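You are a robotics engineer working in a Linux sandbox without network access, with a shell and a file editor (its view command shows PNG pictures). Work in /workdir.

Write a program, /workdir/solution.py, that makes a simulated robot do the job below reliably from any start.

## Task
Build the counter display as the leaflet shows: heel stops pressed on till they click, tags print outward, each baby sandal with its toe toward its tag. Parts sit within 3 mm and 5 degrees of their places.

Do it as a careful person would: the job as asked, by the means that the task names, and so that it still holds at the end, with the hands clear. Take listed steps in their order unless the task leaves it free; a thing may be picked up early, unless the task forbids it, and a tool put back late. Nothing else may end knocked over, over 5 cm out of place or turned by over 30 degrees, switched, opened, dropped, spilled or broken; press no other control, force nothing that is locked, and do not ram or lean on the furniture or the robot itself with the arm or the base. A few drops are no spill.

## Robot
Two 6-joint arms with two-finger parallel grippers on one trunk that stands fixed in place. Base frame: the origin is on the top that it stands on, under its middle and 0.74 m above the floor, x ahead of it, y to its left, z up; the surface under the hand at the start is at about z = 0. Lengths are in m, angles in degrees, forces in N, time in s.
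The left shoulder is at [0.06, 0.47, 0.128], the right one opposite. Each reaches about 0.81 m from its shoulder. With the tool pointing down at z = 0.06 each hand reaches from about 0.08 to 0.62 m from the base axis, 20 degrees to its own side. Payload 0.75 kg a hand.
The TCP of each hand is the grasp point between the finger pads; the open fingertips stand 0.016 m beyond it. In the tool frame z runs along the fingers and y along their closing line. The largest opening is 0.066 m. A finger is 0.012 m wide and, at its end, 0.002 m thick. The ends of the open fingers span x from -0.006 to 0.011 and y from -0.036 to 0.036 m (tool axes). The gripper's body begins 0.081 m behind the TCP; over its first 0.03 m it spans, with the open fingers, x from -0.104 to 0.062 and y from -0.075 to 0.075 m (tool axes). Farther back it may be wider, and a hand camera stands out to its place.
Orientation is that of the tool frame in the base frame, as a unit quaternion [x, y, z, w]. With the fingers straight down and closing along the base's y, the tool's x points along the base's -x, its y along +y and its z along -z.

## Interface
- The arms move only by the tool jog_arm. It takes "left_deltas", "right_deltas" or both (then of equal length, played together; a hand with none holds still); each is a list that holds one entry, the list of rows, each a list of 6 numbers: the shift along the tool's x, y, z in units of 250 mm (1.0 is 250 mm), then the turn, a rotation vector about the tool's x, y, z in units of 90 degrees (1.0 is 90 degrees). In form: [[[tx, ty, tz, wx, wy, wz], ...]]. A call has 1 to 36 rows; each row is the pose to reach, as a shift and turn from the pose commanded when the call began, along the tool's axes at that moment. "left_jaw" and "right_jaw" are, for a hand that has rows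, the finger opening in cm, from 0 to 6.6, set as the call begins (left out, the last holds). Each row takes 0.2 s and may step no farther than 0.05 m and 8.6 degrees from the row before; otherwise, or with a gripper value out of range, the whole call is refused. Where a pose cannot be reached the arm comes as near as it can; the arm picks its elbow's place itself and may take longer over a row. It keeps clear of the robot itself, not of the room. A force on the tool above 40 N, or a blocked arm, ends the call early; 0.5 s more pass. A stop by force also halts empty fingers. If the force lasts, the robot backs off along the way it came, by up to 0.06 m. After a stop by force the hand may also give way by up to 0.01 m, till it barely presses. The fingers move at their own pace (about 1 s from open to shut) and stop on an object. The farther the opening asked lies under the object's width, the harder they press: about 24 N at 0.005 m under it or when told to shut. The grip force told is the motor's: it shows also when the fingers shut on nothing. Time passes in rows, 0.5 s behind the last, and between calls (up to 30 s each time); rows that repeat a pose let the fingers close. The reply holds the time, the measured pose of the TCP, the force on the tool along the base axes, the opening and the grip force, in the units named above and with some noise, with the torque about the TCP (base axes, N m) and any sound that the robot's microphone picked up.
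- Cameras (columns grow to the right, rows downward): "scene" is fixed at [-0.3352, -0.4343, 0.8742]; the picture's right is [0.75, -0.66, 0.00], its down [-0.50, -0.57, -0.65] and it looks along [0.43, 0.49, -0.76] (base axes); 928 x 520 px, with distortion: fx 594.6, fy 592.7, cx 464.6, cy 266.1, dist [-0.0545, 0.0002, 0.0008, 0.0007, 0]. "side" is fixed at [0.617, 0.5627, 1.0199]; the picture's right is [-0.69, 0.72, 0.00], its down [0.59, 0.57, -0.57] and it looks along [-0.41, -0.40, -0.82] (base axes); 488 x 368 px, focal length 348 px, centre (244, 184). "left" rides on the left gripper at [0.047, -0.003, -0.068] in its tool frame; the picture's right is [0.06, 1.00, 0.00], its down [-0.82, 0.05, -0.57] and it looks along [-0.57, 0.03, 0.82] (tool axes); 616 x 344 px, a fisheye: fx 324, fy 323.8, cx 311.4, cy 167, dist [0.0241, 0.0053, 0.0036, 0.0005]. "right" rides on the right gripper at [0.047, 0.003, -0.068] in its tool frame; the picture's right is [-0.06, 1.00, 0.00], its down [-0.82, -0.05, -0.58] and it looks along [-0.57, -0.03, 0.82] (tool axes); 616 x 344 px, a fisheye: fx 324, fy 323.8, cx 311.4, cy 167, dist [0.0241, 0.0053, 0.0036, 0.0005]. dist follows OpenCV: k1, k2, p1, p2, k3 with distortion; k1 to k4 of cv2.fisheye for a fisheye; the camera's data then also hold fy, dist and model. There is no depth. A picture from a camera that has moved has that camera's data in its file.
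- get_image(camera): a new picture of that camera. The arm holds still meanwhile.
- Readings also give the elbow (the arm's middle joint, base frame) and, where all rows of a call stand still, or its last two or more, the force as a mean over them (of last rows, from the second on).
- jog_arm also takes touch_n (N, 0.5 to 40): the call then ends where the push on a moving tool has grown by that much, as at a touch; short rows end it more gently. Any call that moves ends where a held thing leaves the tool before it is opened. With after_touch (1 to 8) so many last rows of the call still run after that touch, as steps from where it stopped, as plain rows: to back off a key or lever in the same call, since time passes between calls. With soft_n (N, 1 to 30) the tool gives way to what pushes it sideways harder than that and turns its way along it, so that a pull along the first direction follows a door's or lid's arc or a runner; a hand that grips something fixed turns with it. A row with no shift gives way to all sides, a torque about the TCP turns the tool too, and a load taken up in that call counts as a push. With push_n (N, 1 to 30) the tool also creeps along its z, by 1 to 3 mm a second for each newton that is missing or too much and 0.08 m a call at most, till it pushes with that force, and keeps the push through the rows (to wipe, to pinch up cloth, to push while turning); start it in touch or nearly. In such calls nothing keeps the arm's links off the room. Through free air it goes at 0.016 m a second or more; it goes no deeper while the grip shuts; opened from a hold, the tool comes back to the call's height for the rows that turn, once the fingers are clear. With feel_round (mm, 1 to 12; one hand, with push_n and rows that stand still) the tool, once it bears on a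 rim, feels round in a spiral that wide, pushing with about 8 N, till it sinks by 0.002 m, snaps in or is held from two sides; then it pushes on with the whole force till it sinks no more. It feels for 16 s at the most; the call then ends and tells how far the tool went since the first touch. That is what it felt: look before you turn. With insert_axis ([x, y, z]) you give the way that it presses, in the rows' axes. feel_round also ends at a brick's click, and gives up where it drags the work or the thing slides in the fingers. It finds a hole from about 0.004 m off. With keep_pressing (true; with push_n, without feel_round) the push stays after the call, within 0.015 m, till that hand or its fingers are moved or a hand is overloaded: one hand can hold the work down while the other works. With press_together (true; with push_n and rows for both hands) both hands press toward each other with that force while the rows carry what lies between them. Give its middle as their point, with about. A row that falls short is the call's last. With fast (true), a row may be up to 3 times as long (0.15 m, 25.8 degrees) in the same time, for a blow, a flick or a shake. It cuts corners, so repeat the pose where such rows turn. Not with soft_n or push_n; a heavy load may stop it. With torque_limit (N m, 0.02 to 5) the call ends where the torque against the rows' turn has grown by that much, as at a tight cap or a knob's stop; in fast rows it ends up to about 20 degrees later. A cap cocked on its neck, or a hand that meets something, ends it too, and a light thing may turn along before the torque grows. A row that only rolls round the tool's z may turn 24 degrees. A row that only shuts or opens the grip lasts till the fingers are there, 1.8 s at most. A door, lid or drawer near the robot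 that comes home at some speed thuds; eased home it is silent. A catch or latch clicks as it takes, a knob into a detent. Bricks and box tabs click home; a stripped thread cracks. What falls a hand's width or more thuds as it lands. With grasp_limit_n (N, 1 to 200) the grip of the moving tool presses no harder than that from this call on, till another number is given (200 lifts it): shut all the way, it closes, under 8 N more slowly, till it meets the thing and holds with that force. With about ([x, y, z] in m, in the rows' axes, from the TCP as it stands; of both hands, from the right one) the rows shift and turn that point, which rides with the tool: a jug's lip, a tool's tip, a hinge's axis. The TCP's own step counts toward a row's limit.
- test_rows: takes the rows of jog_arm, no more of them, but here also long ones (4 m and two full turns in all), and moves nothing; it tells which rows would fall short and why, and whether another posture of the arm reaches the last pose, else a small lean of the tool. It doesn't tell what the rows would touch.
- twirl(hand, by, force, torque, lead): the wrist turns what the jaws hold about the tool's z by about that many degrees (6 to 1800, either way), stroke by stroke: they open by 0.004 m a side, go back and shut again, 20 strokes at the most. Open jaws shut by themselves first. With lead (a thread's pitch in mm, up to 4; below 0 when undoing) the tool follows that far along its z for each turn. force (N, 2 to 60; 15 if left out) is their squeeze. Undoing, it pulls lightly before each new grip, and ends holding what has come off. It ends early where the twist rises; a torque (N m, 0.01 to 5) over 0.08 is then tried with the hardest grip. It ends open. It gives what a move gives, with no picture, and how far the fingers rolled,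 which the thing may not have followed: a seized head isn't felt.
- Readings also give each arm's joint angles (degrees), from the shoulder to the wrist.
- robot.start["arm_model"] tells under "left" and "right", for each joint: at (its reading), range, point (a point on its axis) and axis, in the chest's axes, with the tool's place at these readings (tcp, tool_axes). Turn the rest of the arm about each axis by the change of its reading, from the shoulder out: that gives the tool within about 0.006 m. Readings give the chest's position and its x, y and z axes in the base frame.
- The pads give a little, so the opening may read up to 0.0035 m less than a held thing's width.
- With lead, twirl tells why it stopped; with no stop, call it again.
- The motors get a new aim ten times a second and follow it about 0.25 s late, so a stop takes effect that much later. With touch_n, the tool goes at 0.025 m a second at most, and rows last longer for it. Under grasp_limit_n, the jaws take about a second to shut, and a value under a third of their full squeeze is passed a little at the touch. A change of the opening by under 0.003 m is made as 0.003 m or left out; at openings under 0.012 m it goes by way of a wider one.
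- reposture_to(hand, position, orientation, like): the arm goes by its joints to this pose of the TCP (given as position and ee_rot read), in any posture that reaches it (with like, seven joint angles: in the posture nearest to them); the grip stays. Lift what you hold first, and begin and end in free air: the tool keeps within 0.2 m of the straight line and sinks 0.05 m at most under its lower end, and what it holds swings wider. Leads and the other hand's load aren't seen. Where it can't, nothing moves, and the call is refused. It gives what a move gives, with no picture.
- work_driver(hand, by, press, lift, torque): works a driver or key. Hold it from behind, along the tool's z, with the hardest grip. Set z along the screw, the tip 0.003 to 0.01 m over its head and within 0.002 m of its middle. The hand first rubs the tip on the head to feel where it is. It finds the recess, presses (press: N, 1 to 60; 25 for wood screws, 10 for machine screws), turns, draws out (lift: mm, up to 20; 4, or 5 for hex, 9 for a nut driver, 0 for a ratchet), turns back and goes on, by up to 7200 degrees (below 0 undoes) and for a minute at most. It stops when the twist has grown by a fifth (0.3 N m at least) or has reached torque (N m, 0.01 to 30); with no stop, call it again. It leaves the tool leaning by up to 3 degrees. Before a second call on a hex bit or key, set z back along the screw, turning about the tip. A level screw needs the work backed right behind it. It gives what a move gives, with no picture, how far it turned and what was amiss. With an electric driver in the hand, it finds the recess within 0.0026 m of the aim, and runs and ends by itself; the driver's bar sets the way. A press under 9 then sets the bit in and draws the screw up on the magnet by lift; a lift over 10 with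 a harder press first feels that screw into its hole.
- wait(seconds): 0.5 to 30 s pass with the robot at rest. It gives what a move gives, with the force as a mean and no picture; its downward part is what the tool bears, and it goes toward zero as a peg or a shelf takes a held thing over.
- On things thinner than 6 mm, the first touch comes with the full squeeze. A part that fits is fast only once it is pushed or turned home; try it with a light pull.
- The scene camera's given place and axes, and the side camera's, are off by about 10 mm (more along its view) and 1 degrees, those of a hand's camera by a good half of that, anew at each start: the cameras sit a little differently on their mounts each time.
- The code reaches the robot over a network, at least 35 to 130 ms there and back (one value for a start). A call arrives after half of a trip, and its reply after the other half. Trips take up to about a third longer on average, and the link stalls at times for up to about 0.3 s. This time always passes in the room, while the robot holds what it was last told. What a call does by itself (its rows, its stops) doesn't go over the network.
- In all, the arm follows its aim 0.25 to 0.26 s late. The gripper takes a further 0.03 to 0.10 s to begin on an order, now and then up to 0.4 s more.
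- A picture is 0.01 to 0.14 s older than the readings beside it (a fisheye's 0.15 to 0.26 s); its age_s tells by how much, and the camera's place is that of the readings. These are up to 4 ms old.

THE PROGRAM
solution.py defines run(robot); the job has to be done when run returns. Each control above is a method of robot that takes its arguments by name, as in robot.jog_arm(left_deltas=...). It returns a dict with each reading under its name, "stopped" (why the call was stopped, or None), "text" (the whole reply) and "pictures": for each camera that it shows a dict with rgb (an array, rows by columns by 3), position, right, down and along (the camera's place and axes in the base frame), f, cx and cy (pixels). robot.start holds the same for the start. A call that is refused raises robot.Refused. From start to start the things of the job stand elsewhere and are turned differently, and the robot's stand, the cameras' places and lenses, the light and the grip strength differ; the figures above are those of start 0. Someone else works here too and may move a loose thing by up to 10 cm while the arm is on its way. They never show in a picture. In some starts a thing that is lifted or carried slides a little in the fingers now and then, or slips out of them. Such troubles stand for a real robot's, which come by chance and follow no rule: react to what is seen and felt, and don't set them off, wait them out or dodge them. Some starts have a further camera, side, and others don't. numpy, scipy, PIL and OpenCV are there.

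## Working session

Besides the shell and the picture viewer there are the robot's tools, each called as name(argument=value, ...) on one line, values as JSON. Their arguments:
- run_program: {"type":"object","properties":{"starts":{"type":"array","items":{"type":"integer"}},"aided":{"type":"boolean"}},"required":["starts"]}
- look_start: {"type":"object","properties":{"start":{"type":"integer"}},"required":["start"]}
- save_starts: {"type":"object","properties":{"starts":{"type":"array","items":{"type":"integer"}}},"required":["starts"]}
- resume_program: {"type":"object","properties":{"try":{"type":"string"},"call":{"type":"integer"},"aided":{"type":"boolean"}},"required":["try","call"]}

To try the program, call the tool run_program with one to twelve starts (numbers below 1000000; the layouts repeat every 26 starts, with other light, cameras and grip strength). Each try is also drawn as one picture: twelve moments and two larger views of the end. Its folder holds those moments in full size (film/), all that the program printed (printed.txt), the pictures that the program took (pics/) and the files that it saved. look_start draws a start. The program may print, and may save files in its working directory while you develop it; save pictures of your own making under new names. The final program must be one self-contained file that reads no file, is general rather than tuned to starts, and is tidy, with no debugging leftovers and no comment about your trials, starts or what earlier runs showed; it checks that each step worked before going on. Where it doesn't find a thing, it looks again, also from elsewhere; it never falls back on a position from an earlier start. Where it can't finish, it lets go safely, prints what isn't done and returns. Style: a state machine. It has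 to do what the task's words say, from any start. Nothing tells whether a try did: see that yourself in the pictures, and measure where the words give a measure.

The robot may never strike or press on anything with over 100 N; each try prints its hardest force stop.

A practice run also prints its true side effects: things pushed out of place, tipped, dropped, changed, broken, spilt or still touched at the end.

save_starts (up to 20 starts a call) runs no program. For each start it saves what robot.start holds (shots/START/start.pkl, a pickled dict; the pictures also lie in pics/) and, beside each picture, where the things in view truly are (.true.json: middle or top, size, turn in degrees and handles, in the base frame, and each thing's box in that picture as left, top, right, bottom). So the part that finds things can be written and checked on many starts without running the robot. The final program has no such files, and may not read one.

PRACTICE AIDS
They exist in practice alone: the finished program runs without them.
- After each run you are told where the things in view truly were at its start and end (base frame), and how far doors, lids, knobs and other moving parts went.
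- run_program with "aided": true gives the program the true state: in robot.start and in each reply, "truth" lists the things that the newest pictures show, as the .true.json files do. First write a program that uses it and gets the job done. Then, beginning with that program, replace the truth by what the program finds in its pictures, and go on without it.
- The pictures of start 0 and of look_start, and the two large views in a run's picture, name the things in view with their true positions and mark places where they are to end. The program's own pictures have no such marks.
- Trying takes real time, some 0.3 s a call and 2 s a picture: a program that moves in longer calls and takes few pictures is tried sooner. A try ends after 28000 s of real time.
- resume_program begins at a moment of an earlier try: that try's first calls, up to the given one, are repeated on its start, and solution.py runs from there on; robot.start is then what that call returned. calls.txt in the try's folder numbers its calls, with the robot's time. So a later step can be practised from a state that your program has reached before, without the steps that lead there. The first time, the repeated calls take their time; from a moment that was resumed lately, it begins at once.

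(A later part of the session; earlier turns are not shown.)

```bash
cd /workdir && cat src/c_view.py src/d_parts.py
```

```text
# ---------------------------------------------------------------- pictures and outline fitting

# A stretch of outline: points, the directions along it and out of it, and the image feature that is high inside.
Edge = namedtuple("Edge", "points along outward feature weight")
Fit = namedtuple("Fit", "T information matched expected")


def edge(points, along, outward, feature, weight=1.0):
    points = np.asarray(points, float)
    return Edge(points, np.broadcast_to(along, points.shape), np.broadcast_to(outward, points.shape), feature, weight)


def straight(a, b, n, outward, feature, weight=1.0):
    a, b = np.array(a, float), np.array(b, float)
    return edge(a + (np.arange(n)[:, None] + 0.5) / n * (b - a), unit(b - a), outward, feature, weight)


def arc(centre, radius, angles, feature, weight=1.0, sense=1):
    out = np.c_[np.cos(angles), np.sin(angles), np.zeros(len(angles))]
    return edge(np.asarray(centre) + radius * out, np.cross(Z, out), sense * out, feature, weight)


def rounded_rectangle(half_x, half_y, radius, z, step, feature):
    edges = []
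    for k in range(4):
        R = rot_z(k * np.pi / 2)
        a, b = (half_x, half_y) if k % 2 == 0 else (half_y, half_x)
        edges.append(straight(R @ (a, radius - b, z), R @ (a, b - radius, z), int(2 * (b - radius) / step), R @ X, feature))
        edges.append(arc(R @ (a - radius, b - radius, z), radius, (k + np.array([0.2, 0.5, 0.8])) * np.pi / 2, feature))
    return edges


def finger_outline(opening):
    """The fingers' straight edges as the hand camera sees them, in the tool frame."""
    edges = []
    for side in (1, -1):
        def at(x, y, z):
            return np.array([x, side * (y + opening / 2 / MM), z]) * MM
        edges += [straight(at(-16.85, 4.14, -25), at(-3.0, 0.27, 12.7), 14, -side * Y, "dark"),
                  straight(at(-0.5, -0.06, 16), at(4.5, -0.04, 16), 3, -side * Y, "dark"),
                  straight(at(8.4, 2.72, 14), at(15.3, 17.57, -20), 14, X, "dark")]
    return edges


FINGER_SHADOW = np.array([[-32, 8.4, -67], [-16.85, 4.1, -25], [-1.8, 0, 16], [8, 0, 16], [8, 1.9, 16], [17.8, 23.2, -33],
                          [21.5, 31, -40], [25.3, 31, -50], [26, 45, -62], [-32, 60, -67]]) * MM


class View:
    """One picture of a hand camera, with the camera's calibrated pose."""

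    def __init__(self, picture, arm, q):
        self.picture, self.arm, self.q, self.opening = picture, arm, q, arm.opening
        self.robot_shape = []
        self.rgb = np.asarray(picture["rgb"], np.float32)
        self.focal = np.array([picture["f"], picture.get("fy", picture["f"])])
        self.centre = np.array([picture["cx"], picture["cy"]])
        self.lens = np.r_[np.array(picture["dist"][:4])[::-1], 1.0]
        self.features = {}
        self.refresh()

    def refresh(self):
        """Takes over the arm's present calibration."""
        self.tool = self.arm.tool(self.q)
        self.T = self.arm.camera(self.q)
        self.eye = self.T[:3, 3]
        blocked = np.zeros(self.rgb.shape[:2], np.uint8)
        rim = np.vstack([line(a, b, 8) for a, b in zip(FINGER_SHADOW, FINGER_SHADOW[1:])]) + Y * self.opening / 2
        for side in (1, -1):
            uv = self.project(apply(self.tool, rim * [1, side, 1]))
            cv2.fillPoly(blocked, [np.round(uv).astype(np.int32)], 1)
        self.blocked = cv2.dilate(blocked, np.ones((7, 7), np.uint8)).astype(np.float32)

    def project(self, points):
        local = (points - self.eye) @ self.T[:3, :3]
        off_axis = np.hypot(local[..., 0], local[..., 1]) + 1e-12
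        angle = np.minimum(np.arctan2(off_axis, local[..., 2]), 1.7)
        return local[..., :2] * (angle * np.polyval(self.lens, angle ** 2) / off_axis)[..., None] * self.focal + self.centre

    def rays(self, uv):
        flat = (np.asarray(uv, float) - self.centre) / self.focal
        angles = np.linspace(0, 1.5, 300)
        angle = np.interp(norm(flat), angles * np.polyval(self.lens, angles ** 2), angles)[..., None]
        return np.concatenate([unit(flat) * np.sin(angle), np.cos(angle)], -1) @ self.T[:3, :3].T

    def on_level(self, uv, z):
        """Where the pixels' rays meet the plane at this height."""
        rays = self.rays(uv)
        return self.eye + rays * ((z - self.eye[2]) / np.minimum(rays[..., 2:], -1e-3))

    def sample(self, image, uv, outside=0):
        uv = uv.astype(np.float32)
        flat = uv.reshape(len(uv), -1, 2)
        values = cv2.remap(image, flat[..., 0], flat[..., 1], cv2.INTER_LINEAR, borderValue=(outside,) * 4)
        return values.reshape(uv.shape[:-1] + image.shape[2:])

    def is_clear(self, uv):
        """Whether the pixels lie in the picture and beside the fingers."""
        return self.sample(self.blocked, uv, outside=1) < 0.01

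    def depth_image(self, space, slack):
        height, width = self.rgb.shape[:2]
        uv = np.stack(np.meshgrid(np.arange(1.5, width, 4), np.arange(1.5, height, 4)), -1)
        depth = space.depth(self.eye, self.rays(uv.reshape(-1, 2)), slack).reshape(uv.shape[:2])
        return cv2.resize(depth.astype(np.float32), (width, height), interpolation=cv2.INTER_NEAREST)

    def feature(self, name):
        if name not in self.features:
            self.features[name] = FEATURES[name](self.feature, self).astype(np.float32)
        return self.features[name]

    def match(self, edges, T, reach, occluders=None, masked=True):
        """Seeks the picture's edge across each outline point, up to reach pixels away."""
        points = np.vstack([e.points for e in edges])
        along, outward = (np.vstack([getattr(e, key) for e in edges]) @ T[:3, :3].T for key in ("along", "outward"))
        names = np.concatenate([[e.feature] * len(e.points) for e in edges])
        weights = np.concatenate([[e.weight] * len(e.points) for e in edges])
        world = apply(T, points)
        uv = self.project(world)
        tangent = unit(self.project(world + 1e-4 * along) - uv)
        normal = np.c_[-tangent[:, 1], tangent[:, 0]]
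        normal *= np.sign(((self.project(world + 1e-4 * outward) - uv) * normal).sum(1))[:, None]
        steps = np.arange(-reach - 2, reach + 2.01, 0.5)
        comb = uv[:, None] + steps[:, None] * normal[:, None]
        clear = self.is_clear(comb) if masked else self.sample(np.ones_like(self.rgb[..., 0]), comb) > 0.99
        clear = clear[:, :-8] & clear[:, 8:]
        visible = clear[:, 2 * reach]
        if occluders is not None:
            visible = visible & ~occluders.hides(self.eye, world)
        colour = sum(self.sample(self.rgb, comb + k * tangent[:, None]) for k in (-1, 0, 1)) / 3
        slope = norm(colour[:, 2:] - colour[:, :-2])
        inside = np.zeros(comb.shape[:2], np.float32)
        for name in set(names):
            inside[names == name] = self.sample(self.feature(name), comb[names == name])
        drop = np.clip(inside[:, :-8] - inside[:, 8:], 0, 1)
        before, peak, after = slope[:, 2:-4], slope[:, 3:-3], slope[:, 4:-2]
        score = np.sqrt(peak) * drop * (clear & (peak >= before) & (peak > after) & (drop > 0.2) & (peak > 3))
        best = np.argmax(score / (1 + (steps[4:-4] / (reach + 1)) ** 2), 1)
        at = np.arange(len(uv)), best
        offset = steps[4:-4][best] + 0.25 * (before - after)[at] / np.minimum((before - 2 * peak + after)[at], -1e-6)
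        good = visible & (score[at] > 0)
        inner, outer = colour[:, :-8][at].mean(1), colour[:, 8:][at].mean(1)
        bloom = np.sign(inner - outer) * np.interp(np.maximum(inner, outer), (215, 245), (0.2, 0.8))
        found = uv + offset[:, None] * normal
        return Match(self, points[good], found[good], normal[good], weights[good], bloom[good], weights[visible].sum())


class Match(namedtuple("Match", "view points found normal weights bloom expected")):
    """Outline points with the edge pixels found for them; bloom is how far glare may have pushed each one."""

    def misses(self, T):
        """The pixel distances at this pose, and how they change with a nudge of it."""
        world = apply(T, self.points)
        uv = self.view.project(world[None] + np.r_[[np.zeros(3)], 1e-5 * np.eye(3)][:, None])
        across = ((uv - self.found) * self.normal).sum(-1)
        slope = (across[1:] - across[0]).T / 1e-5
        return across[0], np.c_[slope, np.cross(world - T[:3, 3], slope)]


def fit_outline(views, outline, start, prior, reaches=(8, 4, 2), occluders=None, masked=True):
    """Moves a pose until outline(eye in the pose's frame) lies on the edges in all views."""
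    T, glare = start, np.zeros(len(views))
    for reach in reaches:
        matches = [v.match(outline(apply(inverse(T), v.eye)), T, reach, occluders, masked) for v in views]
        for softness in (0.6, 0.3, 0.2):
            information, pull, matched = np.zeros((6, 6)), prior @ difference(T, start), 0.0
            for k, match in enumerate(matches):
                raw, slope = match.misses(T)
                miss = raw + glare[k] * match.bloom
                weight = match.weights / (1 + (miss / (softness * reach + 0.1)) ** 2) / max(0.6, 0.4 * reach) ** 2
                stiffness, coupling = 1 + weight @ match.bloom ** 2, slope.T @ (weight * match.bloom)
                glare[k] = -(weight * match.bloom) @ raw / stiffness
                information += slope.T @ (slope * weight[:, None]) - np.outer(coupling, coupling) / stiffness
                pull += slope.T @ (weight * raw) + coupling * glare[k]
                matched += match.weights[abs(miss) < 1].sum()
            T = nudged(T, -np.linalg.solve(information + prior, pull))
    return Fit(T, information, matched, sum(match.expected for match in matches))


def support(fit):
    return fit.matched / max(fit.expected, 1.0)


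def colour_axes(rgb):
    """Lightness, warmth (red against blue) and greenness, as logarithms."""
    r, g, b = np.moveaxis(np.log(rgb + 8), -1, 0)
    return np.stack([np.log(rgb.mean(-1) + 8), r - b, g - (r + b) / 2], -1)


def table_colour(view):
    """The colour of the large cool-toned surface in a picture."""
    colours = colour_axes(cv2.GaussianBlur(view.rgb, (0, 0), 2))[view.blocked == 0]
    colours = colours[colours[:, 0] > np.percentile(colours[:, 0], 90) - 1.0]
    return np.median(colours[colours[:, 1] < np.percentile(colours[:, 1], 5) + 0.1], 0)


def ramp(values, low, high):
    return np.clip((values - low) / (high - low), 0, 1)


FEATURES = {
    "colour": lambda f, view: colour_axes(cv2.GaussianBlur(view.rgb, (0, 0), 0.7)) - view.arm.table_colour,
    "light": lambda f, view: 2 * np.log(view.rgb.mean(2) + 8),
    "dark": lambda f, view: -f("light"),
    "lightness": lambda f, view: f("colour")[..., 0],
    "warmth": lambda f, view: f("colour")[..., 1],
    "tint": lambda f, view: f("colour")[..., 2],
    "redness": lambda f, view: -2 * f("tint"),
    "greenness": lambda f, view: 4 * np.maximum(f("tint"), 0) - 0.3 * f("lightness") - 0.5 * np.maximum(f("warmth"), 0.5),
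    "blueness": lambda f, view: -f("lightness") - np.maximum(f("warmth"), 0.1),
    "wood": lambda f, view: ramp(f("warmth"), 0.45, 0.6) * ramp(f("tint"), -0.12, -0.07) * ramp(f("tint"), 0.14, 0.1),
    "red": lambda f, view: ramp(f("tint"), -0.09, -0.16),
    "green": lambda f, view: ramp(f("tint"), 0.06, 0.11) * ramp(f("warmth"), 0.62, 0.55),
    "blue": lambda f, view: ramp(f("warmth"), 0.1, 0.03) * ramp(-10 * f("tint") - 0.8 * f("lightness") - 2 * f("warmth"), 0.4, 0.7),
    "black": lambda f, view: (ramp(f("lightness"), -0.15, -0.45) * ramp(f("warmth"), 0.0, 0.08) * ramp(f("warmth"), 0.4, 0.3)
                              * ramp(abs(f("tint")), 0.07, 0.05)),
    "table": lambda f, view: ramp(f("warmth"), 0.2, 0.12) * ramp(f("lightness"), -0.6, -0.4) * ramp(f("lightness"), 0.45, 0.3),
}


# ---------------------------------------------------------------- the plate

PLATE_TOP = 0.023
COLUMNS = (0.085, 0.0, -0.085)
PEG_ROWS = (0.07, -0.03)
SLOT_ROW = -0.097
PEG_HEIGHT = 0.014


def round_outline(eye, radius, bottom, top, feature, n, x=0.0, y=0.0, weight=1.0):
    """The silhouette of a cylinder along z: its bottom rim, its top rim and its sides."""
    towards = np.arctan2(eye[1] - y, eye[0] - x)
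    width = np.arccos(min(1.0, radius / max(np.hypot(eye[0] - x, eye[1] - y), 1e-6)))
    edges = []
    for z, end in ((bottom, -1), (top, 1)):
        span = (width, 2 * np.pi - width) if end * (eye[2] - z) > 0 else (-width, width)
        count = int(radius * (span[1] - span[0]) / (3.5 * MM) + 1.5) * (span[1] - span[0] > 0.6)
        rim = arc((x, y, z), radius, towards + np.linspace(*span, count + 2)[1:-1], feature, weight)
        edges.append(rim._replace(outward=rim.outward + end * Z))
    for a in (towards + width, towards - width) if width > 0.3 else ():
        out = rot_z(a) @ X
        edges.append(straight((x, y, bottom) + radius * out, (x, y, top) + radius * out, n, out, feature, weight))
    return edges


def plate_outline(eye):
    """The plate in its own frame, which lies on the table under its middle with the slots toward -x."""
    edges = rounded_rectangle(0.11475, 0.12975, 0.012, PLATE_TOP, 0.008, "light")
    for y in COLUMNS:
        for out, half, length, n in ((X, 0.0052, 0.02, 8), (-X, 0.0052, 0.02, 8), (Y, 0.0228, 0.003, 2), (-Y, 0.0228, 0.003, 2)):
            middle, along = np.array([SLOT_ROW, y, PLATE_TOP]) + half * out, np.cross(Z, out)
            middle[2] -= 0.5 * MM * ((eye - middle) @ out < 0)
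            edges.append(straight(middle - length * along, middle + length * along, n, -out, "light"))
        for x in PEG_ROWS:
            edges += round_outline(eye, 0.00485, PLATE_TOP + 0.002, PLATE_TOP + 0.011, "dark", 3, x, y, weight=0.5)[2:]
    return edges


PLATE_SOLIDS = [box((-0.115, -0.13, 0), (0.115, 0.13, PLATE_TOP))] + [
    cylinder(0.005, PLATE_TOP, PLATE_TOP + PEG_HEIGHT, x, y) for x in PEG_ROWS for y in COLUMNS]


# ---------------------------------------------------------------- the loose parts
# Each part's frame lies under its middle and has the plate's axes once the part is in its place.

def only(stretch, keep):
    return Edge(stretch.points[keep], stretch.along[keep], stretch.outward[keep], stretch.feature, stretch.weight)


def beside(eye, edges, solid):
    """The edges without the points that are seen before or behind the solid."""
    space = Space([solid])
    return [only(e, space.depth(eye, unit(e.points - eye), 0.5 * MM) > 1) for e in edges]


# A way to pinch a part: the point between the pads, how far down the fingers it lies, the turn of the
# closing line from y, the part's width there, the hand's tilts about that line, and a cost.
Pinch = namedtuple("Pinch", "point depth turn width tilts cost")


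class Kind:
    """What all kinds of part share. A rest is a pose in which the part can lie on the table; the
    fingers keep above the height `floor` on it; it sinks by `engage` onto or into its seat."""

    is_round, has_mark, least_support, least_paint = False, False, 0.6, 0.5
    rests = [pose()]

    def paints(self):
        return [self.paint] * len(self.solids)


class Post(Kind):
    family, paint, is_round, radius = "post", "wood", True, 0.013
    floor, engage = 0.005, PEG_HEIGHT

    def __init__(self, name, length):
        self.name, self.length = name, length
        self.solids = [cylinder(self.radius, 0, length), cylinder(0.005, length, length + 0.008)]
        self.rests = [pose(), pose((-length / 2, 0, self.radius), rot_y(90 * DEG))]
        self.pinches = [Pinch((0, 0, length - drop), 0.004, 0, 0.026, range(-60, 61, 15), cost)
                        for drop, cost in ((min(0.03, 0.4 * length), 0), (0.008, 1))]

    def outline(self, eye):
        body = round_outline(eye, 0.01285, 0.0003, self.length - 0.0004, "warmth", int(self.length / 0.005))
        tenon = round_outline(eye, 0.0049, self.length, self.length + 0.0068, "warmth", 3)[1:]
        return beside(eye, body, self.solids[1]) + beside(eye, tenon, self.solids[0])


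class Shelf(Kind):
    family, name, paint, has_mark = "shelf", "shelf", "wood", True
    thickness, pin, pin_top = 0.008, 0.075, 0.017
    solids = [box((-0.088, -0.029, 0), (0.088, 0.029, thickness)), cylinder(0.003, thickness, pin_top, pin)]
    floor, engage = 0.0015, 0.008
    pinches = [Pinch((x, 0, 0.004), 0.01, 0, 0.058, range(-30, 31, 10), (x / 0.02) ** 2) for x in (0, -0.02, 0.02, -0.045, 0.045, -0.068, 0.068)]

    def outline(self, eye):
        edges = []
        for e in rounded_rectangle(0.0879, 0.02895, 0.01, self.thickness, 0.0065, "warmth"):
            facing = (unit(eye - e.points) * e.outward).sum(1) > 0.2
            edges += [only(e, ~facing), only(e, facing)._replace(feature="light")]
        for x in (-0.05, 0.05):
            rim = arc((x, 0, self.thickness), 0.0053, np.arange(0, 360, 30) * DEG, "light", sense=-1)
            facing = (unit(eye - rim.points) * rim.outward).sum(1) > 0.1
            edges += [only(rim, facing), only(rim, ~facing)._replace(feature="warmth", weight=0.5)]
        return edges

    def mark(self, view, T, occluders):
        """Evidence that the pin stands at the end where this pose has it."""
        evidence = 0.0
        for end in (1, -1):
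            head = apply(T, [(end * self.pin, 0, self.pin_top - MM)])
            ray = unit(head[0] - view.eye) @ T[:3, :3]
            behind = np.array([end * self.pin, 0]) + ray[:2] * (self.pin_top - self.thickness) / max(-ray[2], 0.1)
            patch = view.project(head + MM * np.array([(0, 0, 0), X, -X, Y, -Y]) @ T[:3, :3].T)
            if np.all(abs(behind) < (0.084, 0.024)) and view.is_clear(patch).all() and not occluders.hides(view.eye, head)[0]:
                grey = 1 - 2 * ramp(view.sample(view.feature("warmth"), patch).min(), 0.4, 0.65)
                evidence += end * grey * min(2.0, (0.3 / norm(head[0] - view.eye)) ** 2)
        return evidence


class Stop(Kind):
    family, name, paint, is_round, radius, length = "stop", "heel stop", "black", True, 0.01, 0.022
    least_paint, solids = 0.3, [cylinder(radius, 0, length)]
    rests = [pose(), pose((-length / 2, 0, radius), rot_y(90 * DEG))]
    floor, engage = 0.003, 0.009
    pinches = [Pinch((0, 0, 0.013), 0.005, 0, 0.02, range(-50, 51, 10), 0)]

    def outline(self, eye):
        edges = round_outline(eye, 0.00985, 0.0008, 0.0195, "dark", 6)
        crown = round_outline(eye, 0.0083, 0, self.length, "dark", 1)[1]
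        return edges[:1] + edges[2:] + [crown if abs(unit(eye - Z * self.length)[2]) < 0.85 else edges[1]]


class Tag(Kind):
    """A small slab with its print toward -x."""

    family, has_mark = "tag", True
    solids = [box((-0.0045, -0.022, 0), (0.0045, 0.022, 0.034))]
    rests = [pose(), pose((-0.017, 0, 0.0045), rot_y(90 * DEG))]
    floor, engage = 0.015, 0.012
    pinches = [Pinch((0, 0, 0.026), 0.006, 0, 0.044, range(-60, 61, 10), 0), Pinch((0, 0, 0.026), 0.006, 90 * DEG, 0.009, range(-45, 46, 15), 0)]

    def __init__(self, colour):
        self.name, self.paint = colour + " tag", colour

    def outline(self, eye):
        middle, half = self.solids[0].T[:3, 3], self.solids[0].half
        faces = [(sign * np.eye(3)[k], half[k]) for k in range(3) for sign in (1, -1)]
        edges = []
        for (a, ha), (b, hb) in itertools.product(faces, faces):
            if a @ b == 0 and (eye - middle) @ a > ha and (eye - middle) @ b <= hb:
                centre, reach = middle + a * ha + b * hb, np.cross(a, b) * (half - MM)
                edges.append(straight(centre - reach, centre + reach, int(norm(reach) / 0.002) + 1, a + b, self.paint + "ness"))
        return edges

    def mark(self, view, T, occluders):
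        """Evidence that the print is on the face where this pose has it."""
        towards = apply(inverse(T), view.eye) - Z * 0.017
        sharpness, face = abs(unit(towards)[0]) / norm(towards), np.sign(towards[0])
        y, z = (axis.ravel() for axis in np.meshgrid(np.arange(-17, 18), np.arange(5, 30)))
        points = apply(T, np.c_[np.full(len(y), face * 4.5), y, z] * MM)
        uv = view.project(points)
        clear = view.is_clear(uv) & ~occluders.hides(view.eye, points)
        if sharpness < 0.7 or clear.mean() < 0.7:
            return 0.0
        text = (z >= 23) | ((z >= 13) & (abs(y) <= 11))
        terms = np.c_[text, np.ones(len(y)), y, z][clear]
        brighter = np.linalg.lstsq(terms, view.sample(view.feature("lightness"), uv)[clear], rcond=None)[0][0]
        return face * (1 - 2 * ramp(brighter, 0.02, 0.1)) * min(2.0, sharpness ** 2 / 2)


class Sandal(Kind):
    """A sole with its toe toward -x, arched bands over it and a strap round the heel."""

    family, least_support = "sandal", 0.45
    half_length, sole_top, floor, engage = 0.0675, 0.0107, 0.0025, 0.0
    pinches = [Pinch((0.012, 0.0022, 0.006), 0.01, 0, 0.035, range(-40, 41, 10), 0)]
    STATIONS = np.linspace(-90, 90, 11) * DEG
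    LEFT = CubicSpline(STATIONS, np.array([0, 6.6, 17.1, 21.7, 22.9, 19.4, 17.9, 17.2, 14.6, 8.8, -0.3]) * MM)
    RIGHT = CubicSpline(STATIONS, np.array([0, -10, -20.1, -22.5, -22.1, -15.1, -13.6, -15.5, -14.4, -8.4, -0.3]) * MM)

    def __init__(self, colour, bands, heel_height):
        """Each band is given in mm: where its left and right feet stand, its width and its height."""
        self.name, self.paint = colour + " sandal", colour
        stations = np.linspace(-90, 90, 31) * DEG
        x = self.half_length * np.sin(stations)
        self.sole = np.c_[np.r_[x, x[-2::-1]], np.r_[self.RIGHT(stations), self.LEFT(stations[-2::-1])], np.full(61, self.sole_top)]
        self.ribbons = [self.band(*np.array(band) * MM) for band in bands]
        around = np.linspace(-90, 90, 13) * DEG
        loop = np.vstack([[22, -15], np.c_[34 + 28.4 * np.cos(around), 0.2 + 14.9 * np.sin(around)], [22, 15.4]])
        loop = np.c_[loop, heel_height + 0.165 * (loop[:, 0] - 36)] * MM
        self.ribbons.append((loop + Z * 0.0032, loop - Z * 0.0032))
        for foot, head in ((15.8, 14.4), (-14.8, -14)):
            upright = line((44.8, foot, 10.8), (44.8, head, heel_height), 5) * MM
            self.ribbons.append((upright + X * 0.0031, upright - X * 0.0031))
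        top = max(rail[:, 2].max() for ribbon in self.ribbons for rail in ribbon)
        self.solids = [box((-0.0675, -0.023, 0), (-0.005, 0.023, self.sole_top)), box((-0.005, -0.016, 0), (0.0675, 0.019, self.sole_top)),
                       box((-0.05, -0.021, self.sole_top), (-0.01, 0.021, 0.031)), box((-0.005, -0.015, self.sole_top), (0.033, 0.018, top)),
                       box((0.033, -0.015, self.sole_top), (0.063, 0.016, (heel_height + 7) * MM))]

    def paints(self):
        return ["wood"] * 2 + [self.paint] * 3

    def band(self, left, right, width, height):
        angles, middle, rails = np.linspace(2, 178, 19) * DEG, (left + right) / 2, []
        for side in (1, -1):
            x = middle + (left - right) / 2 * np.cos(angles) + side * width / 2
            a, b = self.LEFT(np.arcsin(x / self.half_length)), self.RIGHT(np.arcsin(x / self.half_length))
            rise = height + 0.325 * (x - middle) - self.sole_top
            rails.append(np.c_[x, (a + b) / 2 + ((a - b) / 2 - 0.0004) * np.cos(angles), self.sole_top + rise * np.sin(angles) ** 0.95])
        return rails

    def outline(self, eye):
        ahead = unit(Z * 0.02 - eye)
        across = unit(np.cross(ahead, (0.3, 0.2, 1)))
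        axes = np.c_[across, np.cross(ahead, across), ahead]

        def pixels(points):
            local = (points - eye) @ axes
            return np.clip(local[..., :2] / np.maximum(local[..., 2:], 0.005) * norm(eye) * 1500 + 200, 0, 399)

        def is_bare(points):
            u, v = np.round(pixels(points)).astype(int).T
            return straps[v, u] == 0

        def sideways(points, along, outward):
            side = np.cross(unit(points - eye), along)
            lean = (unit(side) * outward).sum(1)
            return unit(side) * np.sign(lean)[:, None], (abs(lean) > 0.15) & (norm(side) > 0.3)

        straps = np.zeros((400, 400), np.uint8)
        for a, b in self.ribbons:
            for quad in pixels(np.stack([a[1:], a[:-1], b[:-1], b[1:]], 1)):
                cv2.fillConvexPoly(straps, (quad * 16).astype(np.int32), 1, shift=4)
        points, along = (self.sole[1:] + self.sole[:-1]) / 2, unit(np.diff(self.sole, axis=0))
        outward = np.cross(along, Z)
        points[(unit(eye - points) * outward).sum(1) > 0.05, 2] = 0.0012
        side, keep = sideways(points, along, outward)
        edges = [only(edge(points, along, outward, "warmth", 0.7), keep & is_bare(points + side * 2 * MM) & is_bare(points - side * 2 * MM))]
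        for rail, other in (pair for ribbon in self.ribbons for pair in (ribbon, ribbon[::-1])):
            points, along = (rail[1:] + rail[:-1]) / 2, unit(np.diff(rail, axis=0))
            face = unit(np.cross(along, (rail - other)[1:]))
            side, keep = sideways(points, along, np.cross(face, along))
            keep &= is_bare(points + side * 1.5 * MM) & is_bare(points + side * 2.5 * MM)
            points = points + 0.8 * MM * face * np.sign((face * side).sum(1))[:, None]
            edges.append(only(edge(points, along, side, self.paint + "ness"), keep))
        return edges


POSTS = [Post("short post", 0.04), Post("medium post", 0.075), Post("tall post", 0.11)]
SHELF, STOP = Shelf(), Stop()
TAGS = [Tag(colour) for colour in ("red", "blue", "green")]
SANDALS = [Sandal("red", [(-36.3, -36.1, 21.2, 25.4), (21.9, 11, 21.3, 51.4)], 38.3),
           Sandal("blue", [(-44, -44.1, 11.1, 22.5), (-26.6, -26.5, 12.1, 28.7), (0.3, 16.3, 13.8, 45.6), (16.2, -1.9, 14.1, 43.8)], 33.2),
           Sandal("green", [(-42.5, -13.6, 13.1, 30.3), (-14, -43.2, 14, 32.3), (23.2, 13.7, 11.3, 51.4)], 36.2)]
```

```bash
cd /workdir && cat src/f_route.py src/j_planning.py src/i_finding.py
```

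```text
# ---------------------------------------------------------------- routes through free air

UPPER_ARM_SOLID = box((-0.03, -0.035, -0.03), (0.08, 0.035, 0.335))
UPPER_SKIN = skin(box((-0.03, -0.035, 0.18), (0.08, 0.035, 0.335)), 0.055)
FORE_SKIN = skin(box((-0.035, -0.045, -0.03), (0.035, 0.045, FOREARM + 0.03)), 0.046)
LEVERS = np.array([0.8, 0.8, 0.55, 0.3, 0.33, 0.14])
ROUTE_MARGIN = 0.022


def perch(arm, bearing, radius, z, tilt=0.0):
    """A tool pose in the arm's own plane; the bearing counts from straight ahead toward the middle."""
    turn = rot_z(arm.chain.side * bearing)
    return pose(arm.chain.shoulder * [1, 1, 0] + turn @ X * radius + Z * z, turn @ rot_y(tilt) @ DOWN)


class Router:
    """Finds an arm's way through a space, with what its hand carries (points in the tool frame)."""

    def __init__(self, arm, space, opening, load=()):
        self.arm, self.space = arm, space
        self.tips = np.vstack([fingers_skin(opening), np.reshape(load, (-1, 3))])
        self.own = Space([UPPER_ARM_SOLID])

    def body_gap(self, q, limit):
        """The room round the arm behind the fingers, and between the hand and the upper arm."""
        upper, fore, tool = self.arm.frames(q)
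        for points in (apply(tool, PALM_SKIN), apply(fore, FORE_SKIN), apply(upper, UPPER_SKIN)):
            limit = self.space.gap(points, limit)
        return self.own.gap(apply(inverse(upper) @ tool, np.vstack([PALM_SKIN[::3], self.tips[::3]])), limit)

    def gap(self, q, limit=0.06):
        return self.space.gap(apply(self.arm.tool(q), self.tips), self.body_gap(q, limit))

    def is_free(self, a, b, margin_a=ROUTE_MARGIN, margin_b=ROUTE_MARGIN):
        """Whether the straight way in the joints keeps the margin, which may taper toward its ends."""
        length, gone = abs(b - a) @ LEVERS + 1e-9, 0.0
        while gone < length:
            margin = min(ROUTE_MARGIN, margin_a + 0.1 * gone, margin_b + 0.1 * (length - gone))
            spare = self.gap(a + (b - a) * gone / length) - margin
            if spare < 0:
                return False
            gone += max(0.008, 1.3 * spare)
        return True

    def ways_out(self, q):
        """Short straight ways from q into freer air, as lists of waypoints."""
        T, ways = self.arm.tool(q), [[q]]
        margin = self.gap(q) - 2 * MM
        inward = unit((self.arm.chain.shoulder - T[:3, 3]) * [1, 1, 0])
        for direction in (Z, -T[:3, 2], unit(Z + inward), unit(Z - inward)):
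            way = [q]
            for rise in (0.04, 0.09, 0.15, 0.22):
                step = self.arm.joints(shifted(T, direction * rise))
                if step is None or not self.is_free(way[-1], step, margin + 0.1 * (rise - 0.04)):
                    break
                way = way + [step]
                ways.append(way)
        return ways

    def route(self, a, b):
        """Joint waypoints from a to b, or None."""
        margin_a, margin_b = self.gap(a) - 2 * MM, self.gap(b) - 2 * MM
        if self.is_free(a, b, margin_a, margin_b):
            return [b]
        outs, ins = self.ways_out(a), self.ways_out(b)
        random = np.random.default_rng(0)
        vias = [[]]
        for _ in range(30):
            bearing = random.uniform(min(a[0], b[0]) - 0.3, max(a[0], b[0]) + 0.3)
            q = self.arm.joints(perch(self.arm, bearing, random.uniform(0.22, 0.42), random.uniform(0.2, 0.34), random.uniform(-0.3, 0.3)))
            if q is not None and self.gap(q) > 1.5 * ROUTE_MARGIN:
                vias.append([np.r_[q[:5], random.choice([a[5], b[5], 0.0])]])
        options = [(out, via, back[::-1]) for out in outs for via in vias for back in ins]
        options.sort(key=lambda option: (abs(np.diff(sum(option, []), axis=0)) @ LEVERS).sum() + 0.5 * len(option[1]))
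        known = {}
        for out, via, back in options:
            legs = list(zip([out[-1]] + via, via + [back[0]]))
            for p, q in legs:
                key = p.tobytes(), q.tobytes()
                if key not in known:
                    known[key] = self.is_free(p, q, margin_a if p is a else ROUTE_MARGIN, margin_b if q is b else ROUTE_MARGIN)
                if not known[key]:
                    break
            else:
                return self.shortened(out + via + back, margin_a, margin_b)[1:]
        return None

    def shortened(self, path, margin_a, margin_b):
        k = 1
        while k < len(path) - 1:
            if self.is_free(path[k - 1], path[k + 1], margin_a if k == 1 else ROUTE_MARGIN, margin_b if k == len(path) - 2 else ROUTE_MARGIN):
                path = path[:k] + path[k + 1:]
            else:
                k += 1
        return path


# ---------------------------------------------------------------- planning grips and moves

PAD_MIDDLE = 0.0025
HOVER = 0.025
RELAY_COST = 5.0
TURNS = np.array([pose(turn=rot_z(angle * DEG)) for angle in range(0, 360, 15)])

# A grip is the tool's pose in the part's frame. A berth is where an arm holds a part with it at the start
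# or end of a move, with the opening that the fingers have room for and how far they go straight up.
Grip = namedtuple("Grip", "T width cost")
Berth = namedtuple("Berth", "arm grip part opening rise cost")
Move = namedtuple("Move", "thing pick place seat cost")


class Seat:
    """A place in the display, given on the plate or on the part in another seat."""

    def __init__(self, kind, column, place, base=None):
        self.kind, self.column, self.place, self.base, self.thing = kind, column, pose(place), base, None
        self.name = f"{kind.name} in the {('left', 'middle', 'right')[column]} column"

    def pose(self, plate):
        return (plate if self.base is None else self.base.thing.T) @ self.place


def leaflet_steps():
    """The seats, step by step as the leaflet has them."""
    posts = [Seat(POSTS[c], c, (x, y, PLATE_TOP)) for c, y in enumerate(COLUMNS) for x in PEG_ROWS]
    shelves = [Seat(SHELF, c, (np.mean(PEG_ROWS), y, PLATE_TOP + POSTS[c].length)) for c, y in enumerate(COLUMNS)]
    stops = [Seat(STOP, c, (SHELF.pin, 0, SHELF.thickness), shelf) for c, shelf in enumerate(shelves)]
    tags = [Seat(TAGS[c], c, (SLOT_ROW, y, PLATE_TOP - Tag.engage)) for c, y in enumerate(COLUMNS)]
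    sandals = [Seat(SANDALS[c], c, (-0.008, 0, SHELF.thickness), shelf) for c, shelf in enumerate(shelves)]
    return [posts, shelves, stops, tags, sandals]


def is_upright(T):
    return T[2, 2] > 0.9


def part_skin(kind, step=0.012):
    return np.vstack([skin(solid, step) for solid in kind.solids])


def grips(kind, T):
    """The grips that suit a part lying at this pose, with the fingertips clear of what it rests on."""
    ground, result = apply(T, part_skin(kind))[:, 2].min(), []
    flips = (0,) if kind.is_round else (0, np.pi)
    rolls = (0, np.pi) if kind.is_round and not is_upright(T) else (0,)
    for pinch, flip, roll in itertools.product(kind.pinches, flips, rolls):
        tips = FINGER_SKIN[FINGER_SKIN[:, 2] > -0.01] * [1, 0, 1]
        for tilt in pinch.tilts:
            G = pose(pinch.point, rot_z(pinch.turn + roll) @ rot_y(tilt * DEG) @ DOWN @ rot_z(flip)) @ pose((-PAD_MIDDLE, 0, -pinch.depth))
            W = T @ G
            if W[2, 2] < -0.45 and abs(W[2, 1]) < 0.2:
                back = max(0, (kind.floor - apply(G, tips)[:, 2].min()) / -G[2, 2], (ground + 1.5 * MM - apply(W, tips)[:, 2].min()) / -W[2, 2])
                if pinch.depth + back < 0.02:
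                    result.append(Grip(G @ pose(-Z * back), pinch.width, pinch.cost + (tilt / 35) ** 2))
    return result


class Planner:
    """Plans how one part gets to a seat: at once, or by way of a free spot on the table."""

    def __init__(self, arms, thing, others, fixed, plate):
        """fixed maps each arm to the solids that it must keep clear of, apart from the parts and the plate."""
        self.arms, self.thing, self.kind, self.others, self.fixed, self.plate = arms, thing, thing.kind, others, fixed, plate
        self.grips = grips(self.kind, thing.T)
        self.skin = part_skin(self.kind)

    def spaces(self, arm, T):
        """What the fingers and what the rest of the arm must avoid, by a part at this pose."""
        under = apply(T, self.skin)
        under = under[under[:, 2] < under[:, 2].min() + 2 * MM]
        groups = [other.solids() for other in self.others] + [placed(self.plate, PLATE_SOLIDS)]
        beside_it = [solids for solids in groups if under[0, 2] < 0.005 or Space(solids).gap(under) > 2 * MM]
        return Space(sum(beside_it, self.fixed[arm])), Space(sum(groups, self.fixed[arm] + [TABLE]))

    def rise(self, grip, T, picking):
        if not picking:
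            return self.kind.engage + HOVER
        return apply(T, self.skin)[:, 2].max() - apply(T @ grip.T, FINGER_SKIN)[:, 2].min() + HOVER

    def strains(self, arm, grip, poses, rise):
        tools = poses @ grip.T
        return np.maximum(arm.strain(tools), arm.strain(shifted(tools, Z * (rise + 0.012))))

    def berth(self, arm, grip, poses, picking, spaces):
        """The best of these poses of the part for the grip, or None."""
        rise, best = self.rise(grip, poses[0], picking), None
        strains = self.strains(arm, grip, poses, rise)
        for k in np.argsort(strains):
            if strains[k] >= (np.inf if best is None else best.cost):
                break
            tools = [shifted(poses[k] @ grip.T, Z * height) for height in (0, rise / 2, rise)]
            body = Router(arm, spaces[1], 0.0)
            room = min(body.body_gap(arm.solve(tool), 0.03) for tool in tools)
            for slack in (0.007, 0.004, 0.0022) if room > 0.005 else ():
                opening = min(FULL_OPENING, grip.width + 2 * slack)
                gap = spaces[0].gap(np.vstack([apply(tool, fingers_skin(opening)) for tool in tools]), 0.012)
                cost = strains[k] + 4 * ramp(room, 0.025, 0.0) ** 2 + 5 * ramp(gap, 0.01, 0.0) ** 3 + 4 * ramp(slack, 0.007, 0.001) ** 2
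                if gap > 0.5 * MM and (best is None or cost < best.cost):
                    best = Berth(arm, grip, poses[k], opening, rise, cost)
        return best

    def turned(self, T):
        return T @ TURNS if self.kind.is_round and is_upright(T) else T[None]

    def berths(self, T, grips, picking):
        """For every arm and grip, a bound on the cost at this pose and a function that gives the berth."""
        poses, table = self.turned(T), {}
        for arm in self.arms:
            spaces = self.spaces(arm, T)
            for k, grip in enumerate(grips):
                bound = self.strains(arm, grip, poses, self.rise(grip, T, picking)).min()
                if bound < np.inf:
                    table[arm, k] = bound + grip.cost / 2, cache(partial(self.berth, arm, grip, poses, picking, spaces))
        return table

    def direct(self, seat, limit=np.inf):
        picks, places = self.berths(self.thing.T, self.grips, True), self.berths(seat.pose(self.plate), self.grips, False)
        best = None
        for key in sorted(picks.keys() & places.keys(), key=lambda key: picks[key][0] + places[key][0]):
            if picks[key][0] + places[key][0] >= limit:
                break
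            pick = picks[key][1]()
            place = pick and places[key][1]()
            if place and pick.cost + place.cost + pick.grip.cost < limit:
                limit = pick.cost + place.cost + pick.grip.cost
                best = Move(self.thing, pick, place, seat, limit)
        return best

    def best_berths(self, T, grips, picking, count):
        found = []
        for bound, berth in sorted(self.berths(T, grips, picking).values(), key=lambda entry: entry[0]):
            if len(found) >= count and bound > found[count - 1].cost + found[count - 1].grip.cost / 2:
                break
            found = sorted(filter(None, found + [berth()]), key=lambda b: b.cost + b.grip.cost / 2)
        return found[:count]

    def spots(self):
        """Upright poses of the part on the free table, and a cost for their nearness to other things."""
        space = space_of(self.others, self.fixed[self.arms[0]] + placed(self.plate, PLATE_SOLIDS))
        cells = GRID[::3, ::3].reshape(-1, 3)
        cells = cells[(cells[:, 0] > 0.04) & (cells[:, 0] < 0.6) & (abs(cells[:, 1]) < 0.55)]
        free = np.minimum(space.distances(cells + Z * 0.008).min(0), space.distances(cells + Z * 0.07).min(0))
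        lookup = cKDTree(cells)
        poses = np.array([pose(cell) for cell in cells[free > 0.03]])
        if not self.kind.is_round:
            poses = (poses[:, None] @ TURNS).reshape(-1, 4, 4)
        foot = np.unique(np.round(part_skin(self.kind, 0.03) * [1, 1, 0], 3), axis=0)
        apart, nearest = lookup.query(foot @ poses[:, :3, :3].transpose(0, 2, 1) + poses[:, None, :3, 3])
        room = (free[nearest] - apart).min(1)
        return poses[room > 0.012], 3 * ramp(room[room > 0.012], 0.04, 0.005) ** 2

    def relay(self, seat, limit=np.inf):
        """A move to a spot from which the part can then be brought to the seat."""
        picks = self.best_berths(self.thing.T, self.grips, True, 5)
        places = self.best_berths(seat.pose(self.plate), grips(self.kind, pose()), False, 4) if picks else []
        if not places:
            return None
        spots, crowding = self.spots()
        turns = TURNS[::2] if self.kind.is_round else TURNS[:1]

        def bounds(berth, picking):
            strains = self.strains(berth.arm, berth.grip, spots[:, None] @ turns, self.rise(berth.grip, pose(), picking))
            return strains.min(1) + berth.cost + berth.grip.cost / 2
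        downs, ups = np.array([bounds(b, False) for b in picks]), np.array([bounds(b, True) for b in places])
        totals = downs[:, None] + ups[None] + crowding + RELAY_COST
        best, tries = None, 0
        while totals.min() < limit and tries < (150 if best is None else 25):
            i, j, k = np.unravel_index(np.argmin(totals), totals.shape)
            pick, place, tries = picks[i], places[j], tries + 1
            totals[i, j, (norm(spots[:, :3, 3] - spots[k, :3, 3]) < 0.02) & (spots[:, :3, 0] @ spots[k, :3, 0] > 0.9)] = np.inf
            totals[:, :, k] += 0.3
            down = self.berth(pick.arm, pick.grip, self.turned(spots[k]), False, self.spaces(pick.arm, spots[k]))
            up = down and self.berth(place.arm, place.grip, self.turned(spots[k]), True, self.spaces(place.arm, spots[k]))
            cost = up and sum(b.cost + b.grip.cost / 4 for b in (pick, down, up, place)) + crowding[k] + RELAY_COST
            if up and cost < limit:
                best, limit = Move(self.thing, pick, down, None, cost), cost
        return best


# ---------------------------------------------------------------- finding the parts

LEVELS = (0.007, 0.016, 0.028)
PAINTS = ("wood", "red", "green", "blue", "black")
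ROUGHLY_ON_TABLE = spread([8 * MM, 8 * MM, 0.7 * MM], np.array([0.1, 0.1, 10]) * DEG)


class Thing:
    """A part and where it is believed to be. Its seat is its place in the display, once it is there."""

    def __init__(self, kind, T):
        self.kind, self.T, self.seat, self.evidence = kind, T, None, 0.0

    def solids(self):
        return placed(self.T, self.kind.solids)

    def middle(self):
        return apply(self.T, self.kind.solids[0].T[:3, 3]) if self.kind.family != "sandal" else apply(self.T, Z * 0.02)

    def weigh_mark(self, view, occluders):
        """Adds what a view tells about the part's front and back; tells whether that turned it round."""
        if self.kind.has_mark:
            self.evidence += self.kind.mark(view, self.T, occluders)
        turned = self.evidence < 0
        if turned:
            self.T, self.evidence = self.T @ pose(turn=rot_z(np.pi)), -self.evidence
        return turned


def space_of(things, more=()):
    return Space([solid for thing in things for solid in thing.solids()] + list(more))


def body_points(kind):
    """Points well inside a part's solids that show its main paint."""
    corners = np.array(list(itertools.product((-0.5, 0.5), (-0.5, 0.5), (-0.7, -0.25, 0.25, 0.7))))
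    if kind.family == "sandal":
        return np.vstack([((a + b) / 2)[4:-4] for a, b in kind.ribbons[:-3]])
    return apply(kind.solids[0].T, corners * kind.solids[0].half)


def paint_share(kind, T, views, occluders):
    """How much of a part at this pose shows its paint, and how much of it is in view."""
    points, painted, seen = apply(T, body_points(kind)), 0.0, 0
    for view in views:
        uv = view.project(points)
        clear = view.is_clear(uv) & ~(occluders + view.robot_shape).hides(view.eye, points)
        painted, seen = painted + view.sample(view.feature(kind.paint), uv)[clear].sum(), seen + clear.sum()
    return painted / max(seen, 1), seen / len(points)


def best_views(views, place, occluders, count):
    """The views that show a place nearest and least hidden."""
    points, ranks = place + 0.02 * np.array([X, -X, Y, -Y, Z]), []
    for view in views:
        clear = view.is_clear(view.project(points))
        if clear.any():
            clear &= ~(occluders + view.robot_shape).hides(view.eye, points)
        ranks.append(clear.mean() ** 2 / norm(place - view.eye))
    return [views[k] for k in np.argsort(ranks)[::-1][:count] if ranks[k] > 0.3]


class PaintMaps:
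    """For each paint and level over the table, the share of the views that see this paint there."""

    def __init__(self, views, hiding):
        self.maps = np.zeros((len(LEVELS),) + GRID.shape[:2] + (len(PAINTS),), np.float32)
        self.weight = np.zeros((len(LEVELS),) + GRID.shape[:2], np.float32)
        for view in views:
            depth = view.depth_image(hiding + view.robot_shape, 2 * MM)
            distance = norm(GRID - view.eye)
            worth = (view.eye[2] > 0.3 * distance) / np.maximum(distance, 0.2) ** 2
            paints = np.dstack([view.feature(paint) for paint in PAINTS])
            for k, z in enumerate(LEVELS):
                image, clear = from_above(view, paints, z, depth)
                self.maps[k] += image * (clear * worth)[..., None]
                self.weight[k] += clear * worth
        self.maps /= self.weight[..., None] + 1e-6
        self.weight = (self.weight > 0).astype(np.float32)

    def guesses(self, kind, rest, count):
        """The poses at which a part in this rest fits the maps best."""
        size = int(max(norm(apply(rest @ s.T, s.half * [1, 1, k])[:2]) for s in kind.solids for k in (1, -1)) / CELL) + 6
        cells = np.stack(np.meshgrid(*[np.arange(-size, size + 1) * CELL] * 2, [0.0], indexing="ij"), -1).reshape(-1, 3)
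        upright = rest[2, 2] > 0.9
        yaws = [0.0] if kind.is_round and upright else np.arange(0, 180 if kind.has_mark and upright else 360, 10) * DEG
        scores = []
        for yaw in yaws:
            space = Space(placed(pose(turn=rot_z(yaw)) @ rest, kind.solids))
            terms = {1: [0, 0], -1: [0, 0]}
            for k, z in enumerate(LEVELS):
                distances = space.distances(cells + Z * z)
                for paint in set(kind.paints()):
                    inside = ramp(distances[np.array(kind.paints()) == paint].min(0), 1.5 * MM, -1.5 * MM)
                    ring = ramp(abs(distances.min(0) - 0.009), 0.006, 0.003)
                    for sign, kernel in ((1, inside), (-1, ring)) if inside.sum() > 2 else ():
                        kernel = kernel.reshape(2 * size + 1, -1).astype(np.float32)
                        terms[sign][0] += cv2.filter2D(self.maps[k, ..., PAINTS.index(paint)], -1, kernel)
                        terms[sign][1] += 0.8 * cv2.filter2D(self.weight[k], -1, kernel) + 0.2 * kernel.sum()
            scores.append(sum(sign * total / area for sign, (total, area) in terms.items()))
        best, turn = np.max(scores, 0), np.argmax(scores, 0)
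        peaks = np.argwhere((best >= cv2.dilate(best, np.ones((5, 5)))) & (best > 0.12))
        peaks = sorted(map(tuple, peaks), key=lambda at: -best[at])[:count]
        return [pose(GRID[at], rot_z(yaws[turn[at]])) @ rest for at in peaks]


def merit(kind, fit):
    return (fit.matched - kind.least_support * fit.expected) / (fit.expected + 15)


def find_parts(views, wanted, known, fixed, fallen=False):
    """Seeks parts of the wanted kinds (a list with repeats) among the known things and fixed solids."""
    found, wanted = [], list(wanted)
    maps = PaintMaps(views, space_of(known, fixed))
    for family in ("shelf", "sandal", "post", "tag", "stop"):
        occluders, options = space_of(known + found, fixed), []
        for kind in dict.fromkeys(kind for kind in wanted if kind.family == family):
            count = 16 if family == "post" else 3 + 2 * wanted.count(kind)
            for T in (T for rest in kind.rests[:None if fallen else 1] for T in maps.guesses(kind, rest, count)):
                for start in [T] + [T @ pose(turn=rot_z(np.pi))] * (family == "sandal"):
                    thing = Thing(kind, start)
                    near = best_views(views, thing.middle(), occluders, 5)
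                    if near and occluders.gap(apply(start, body_points(kind))) > -2 * MM and paint_share(kind, start, near, occluders)[0] > kind.least_paint / 2:
                        thing.T = fit_outline(near, kind.outline, start, ROUGHLY_ON_TABLE, (8, 5, 3, 2), occluders).T
                        options.append((thing, near))
        while options:
            occluders, rated = space_of(known + found, fixed), []
            for thing, near in options:
                if thing.kind in wanted and occluders.gap(apply(thing.T, body_points(thing.kind))) > 0:
                    fit = fit_outline(near, thing.kind.outline, thing.T, ROUGHLY_ON_TABLE, (2,), occluders)
                    thing.T, painted = fit.T, paint_share(thing.kind, fit.T, near, occluders)[0]
                    rated.append((merit(thing.kind, fit) * (painted > thing.kind.least_paint), thing, near))
            rated.sort(key=lambda entry: -entry[0])
            if not rated or rated[0][0] <= 0:
                break
            _, thing, near = rated[0]
            thing.merit = rated[0][0]
            found.append(thing)
            wanted.remove(thing.kind)
            options = [entry[1:] for entry in rated[1:]]
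    for thing in found:
        occluders = space_of([other for other in known + found if other is not thing], fixed)
        for view in views:
            thing.weigh_mark(view, occluders + view.robot_shape)
    return found
```

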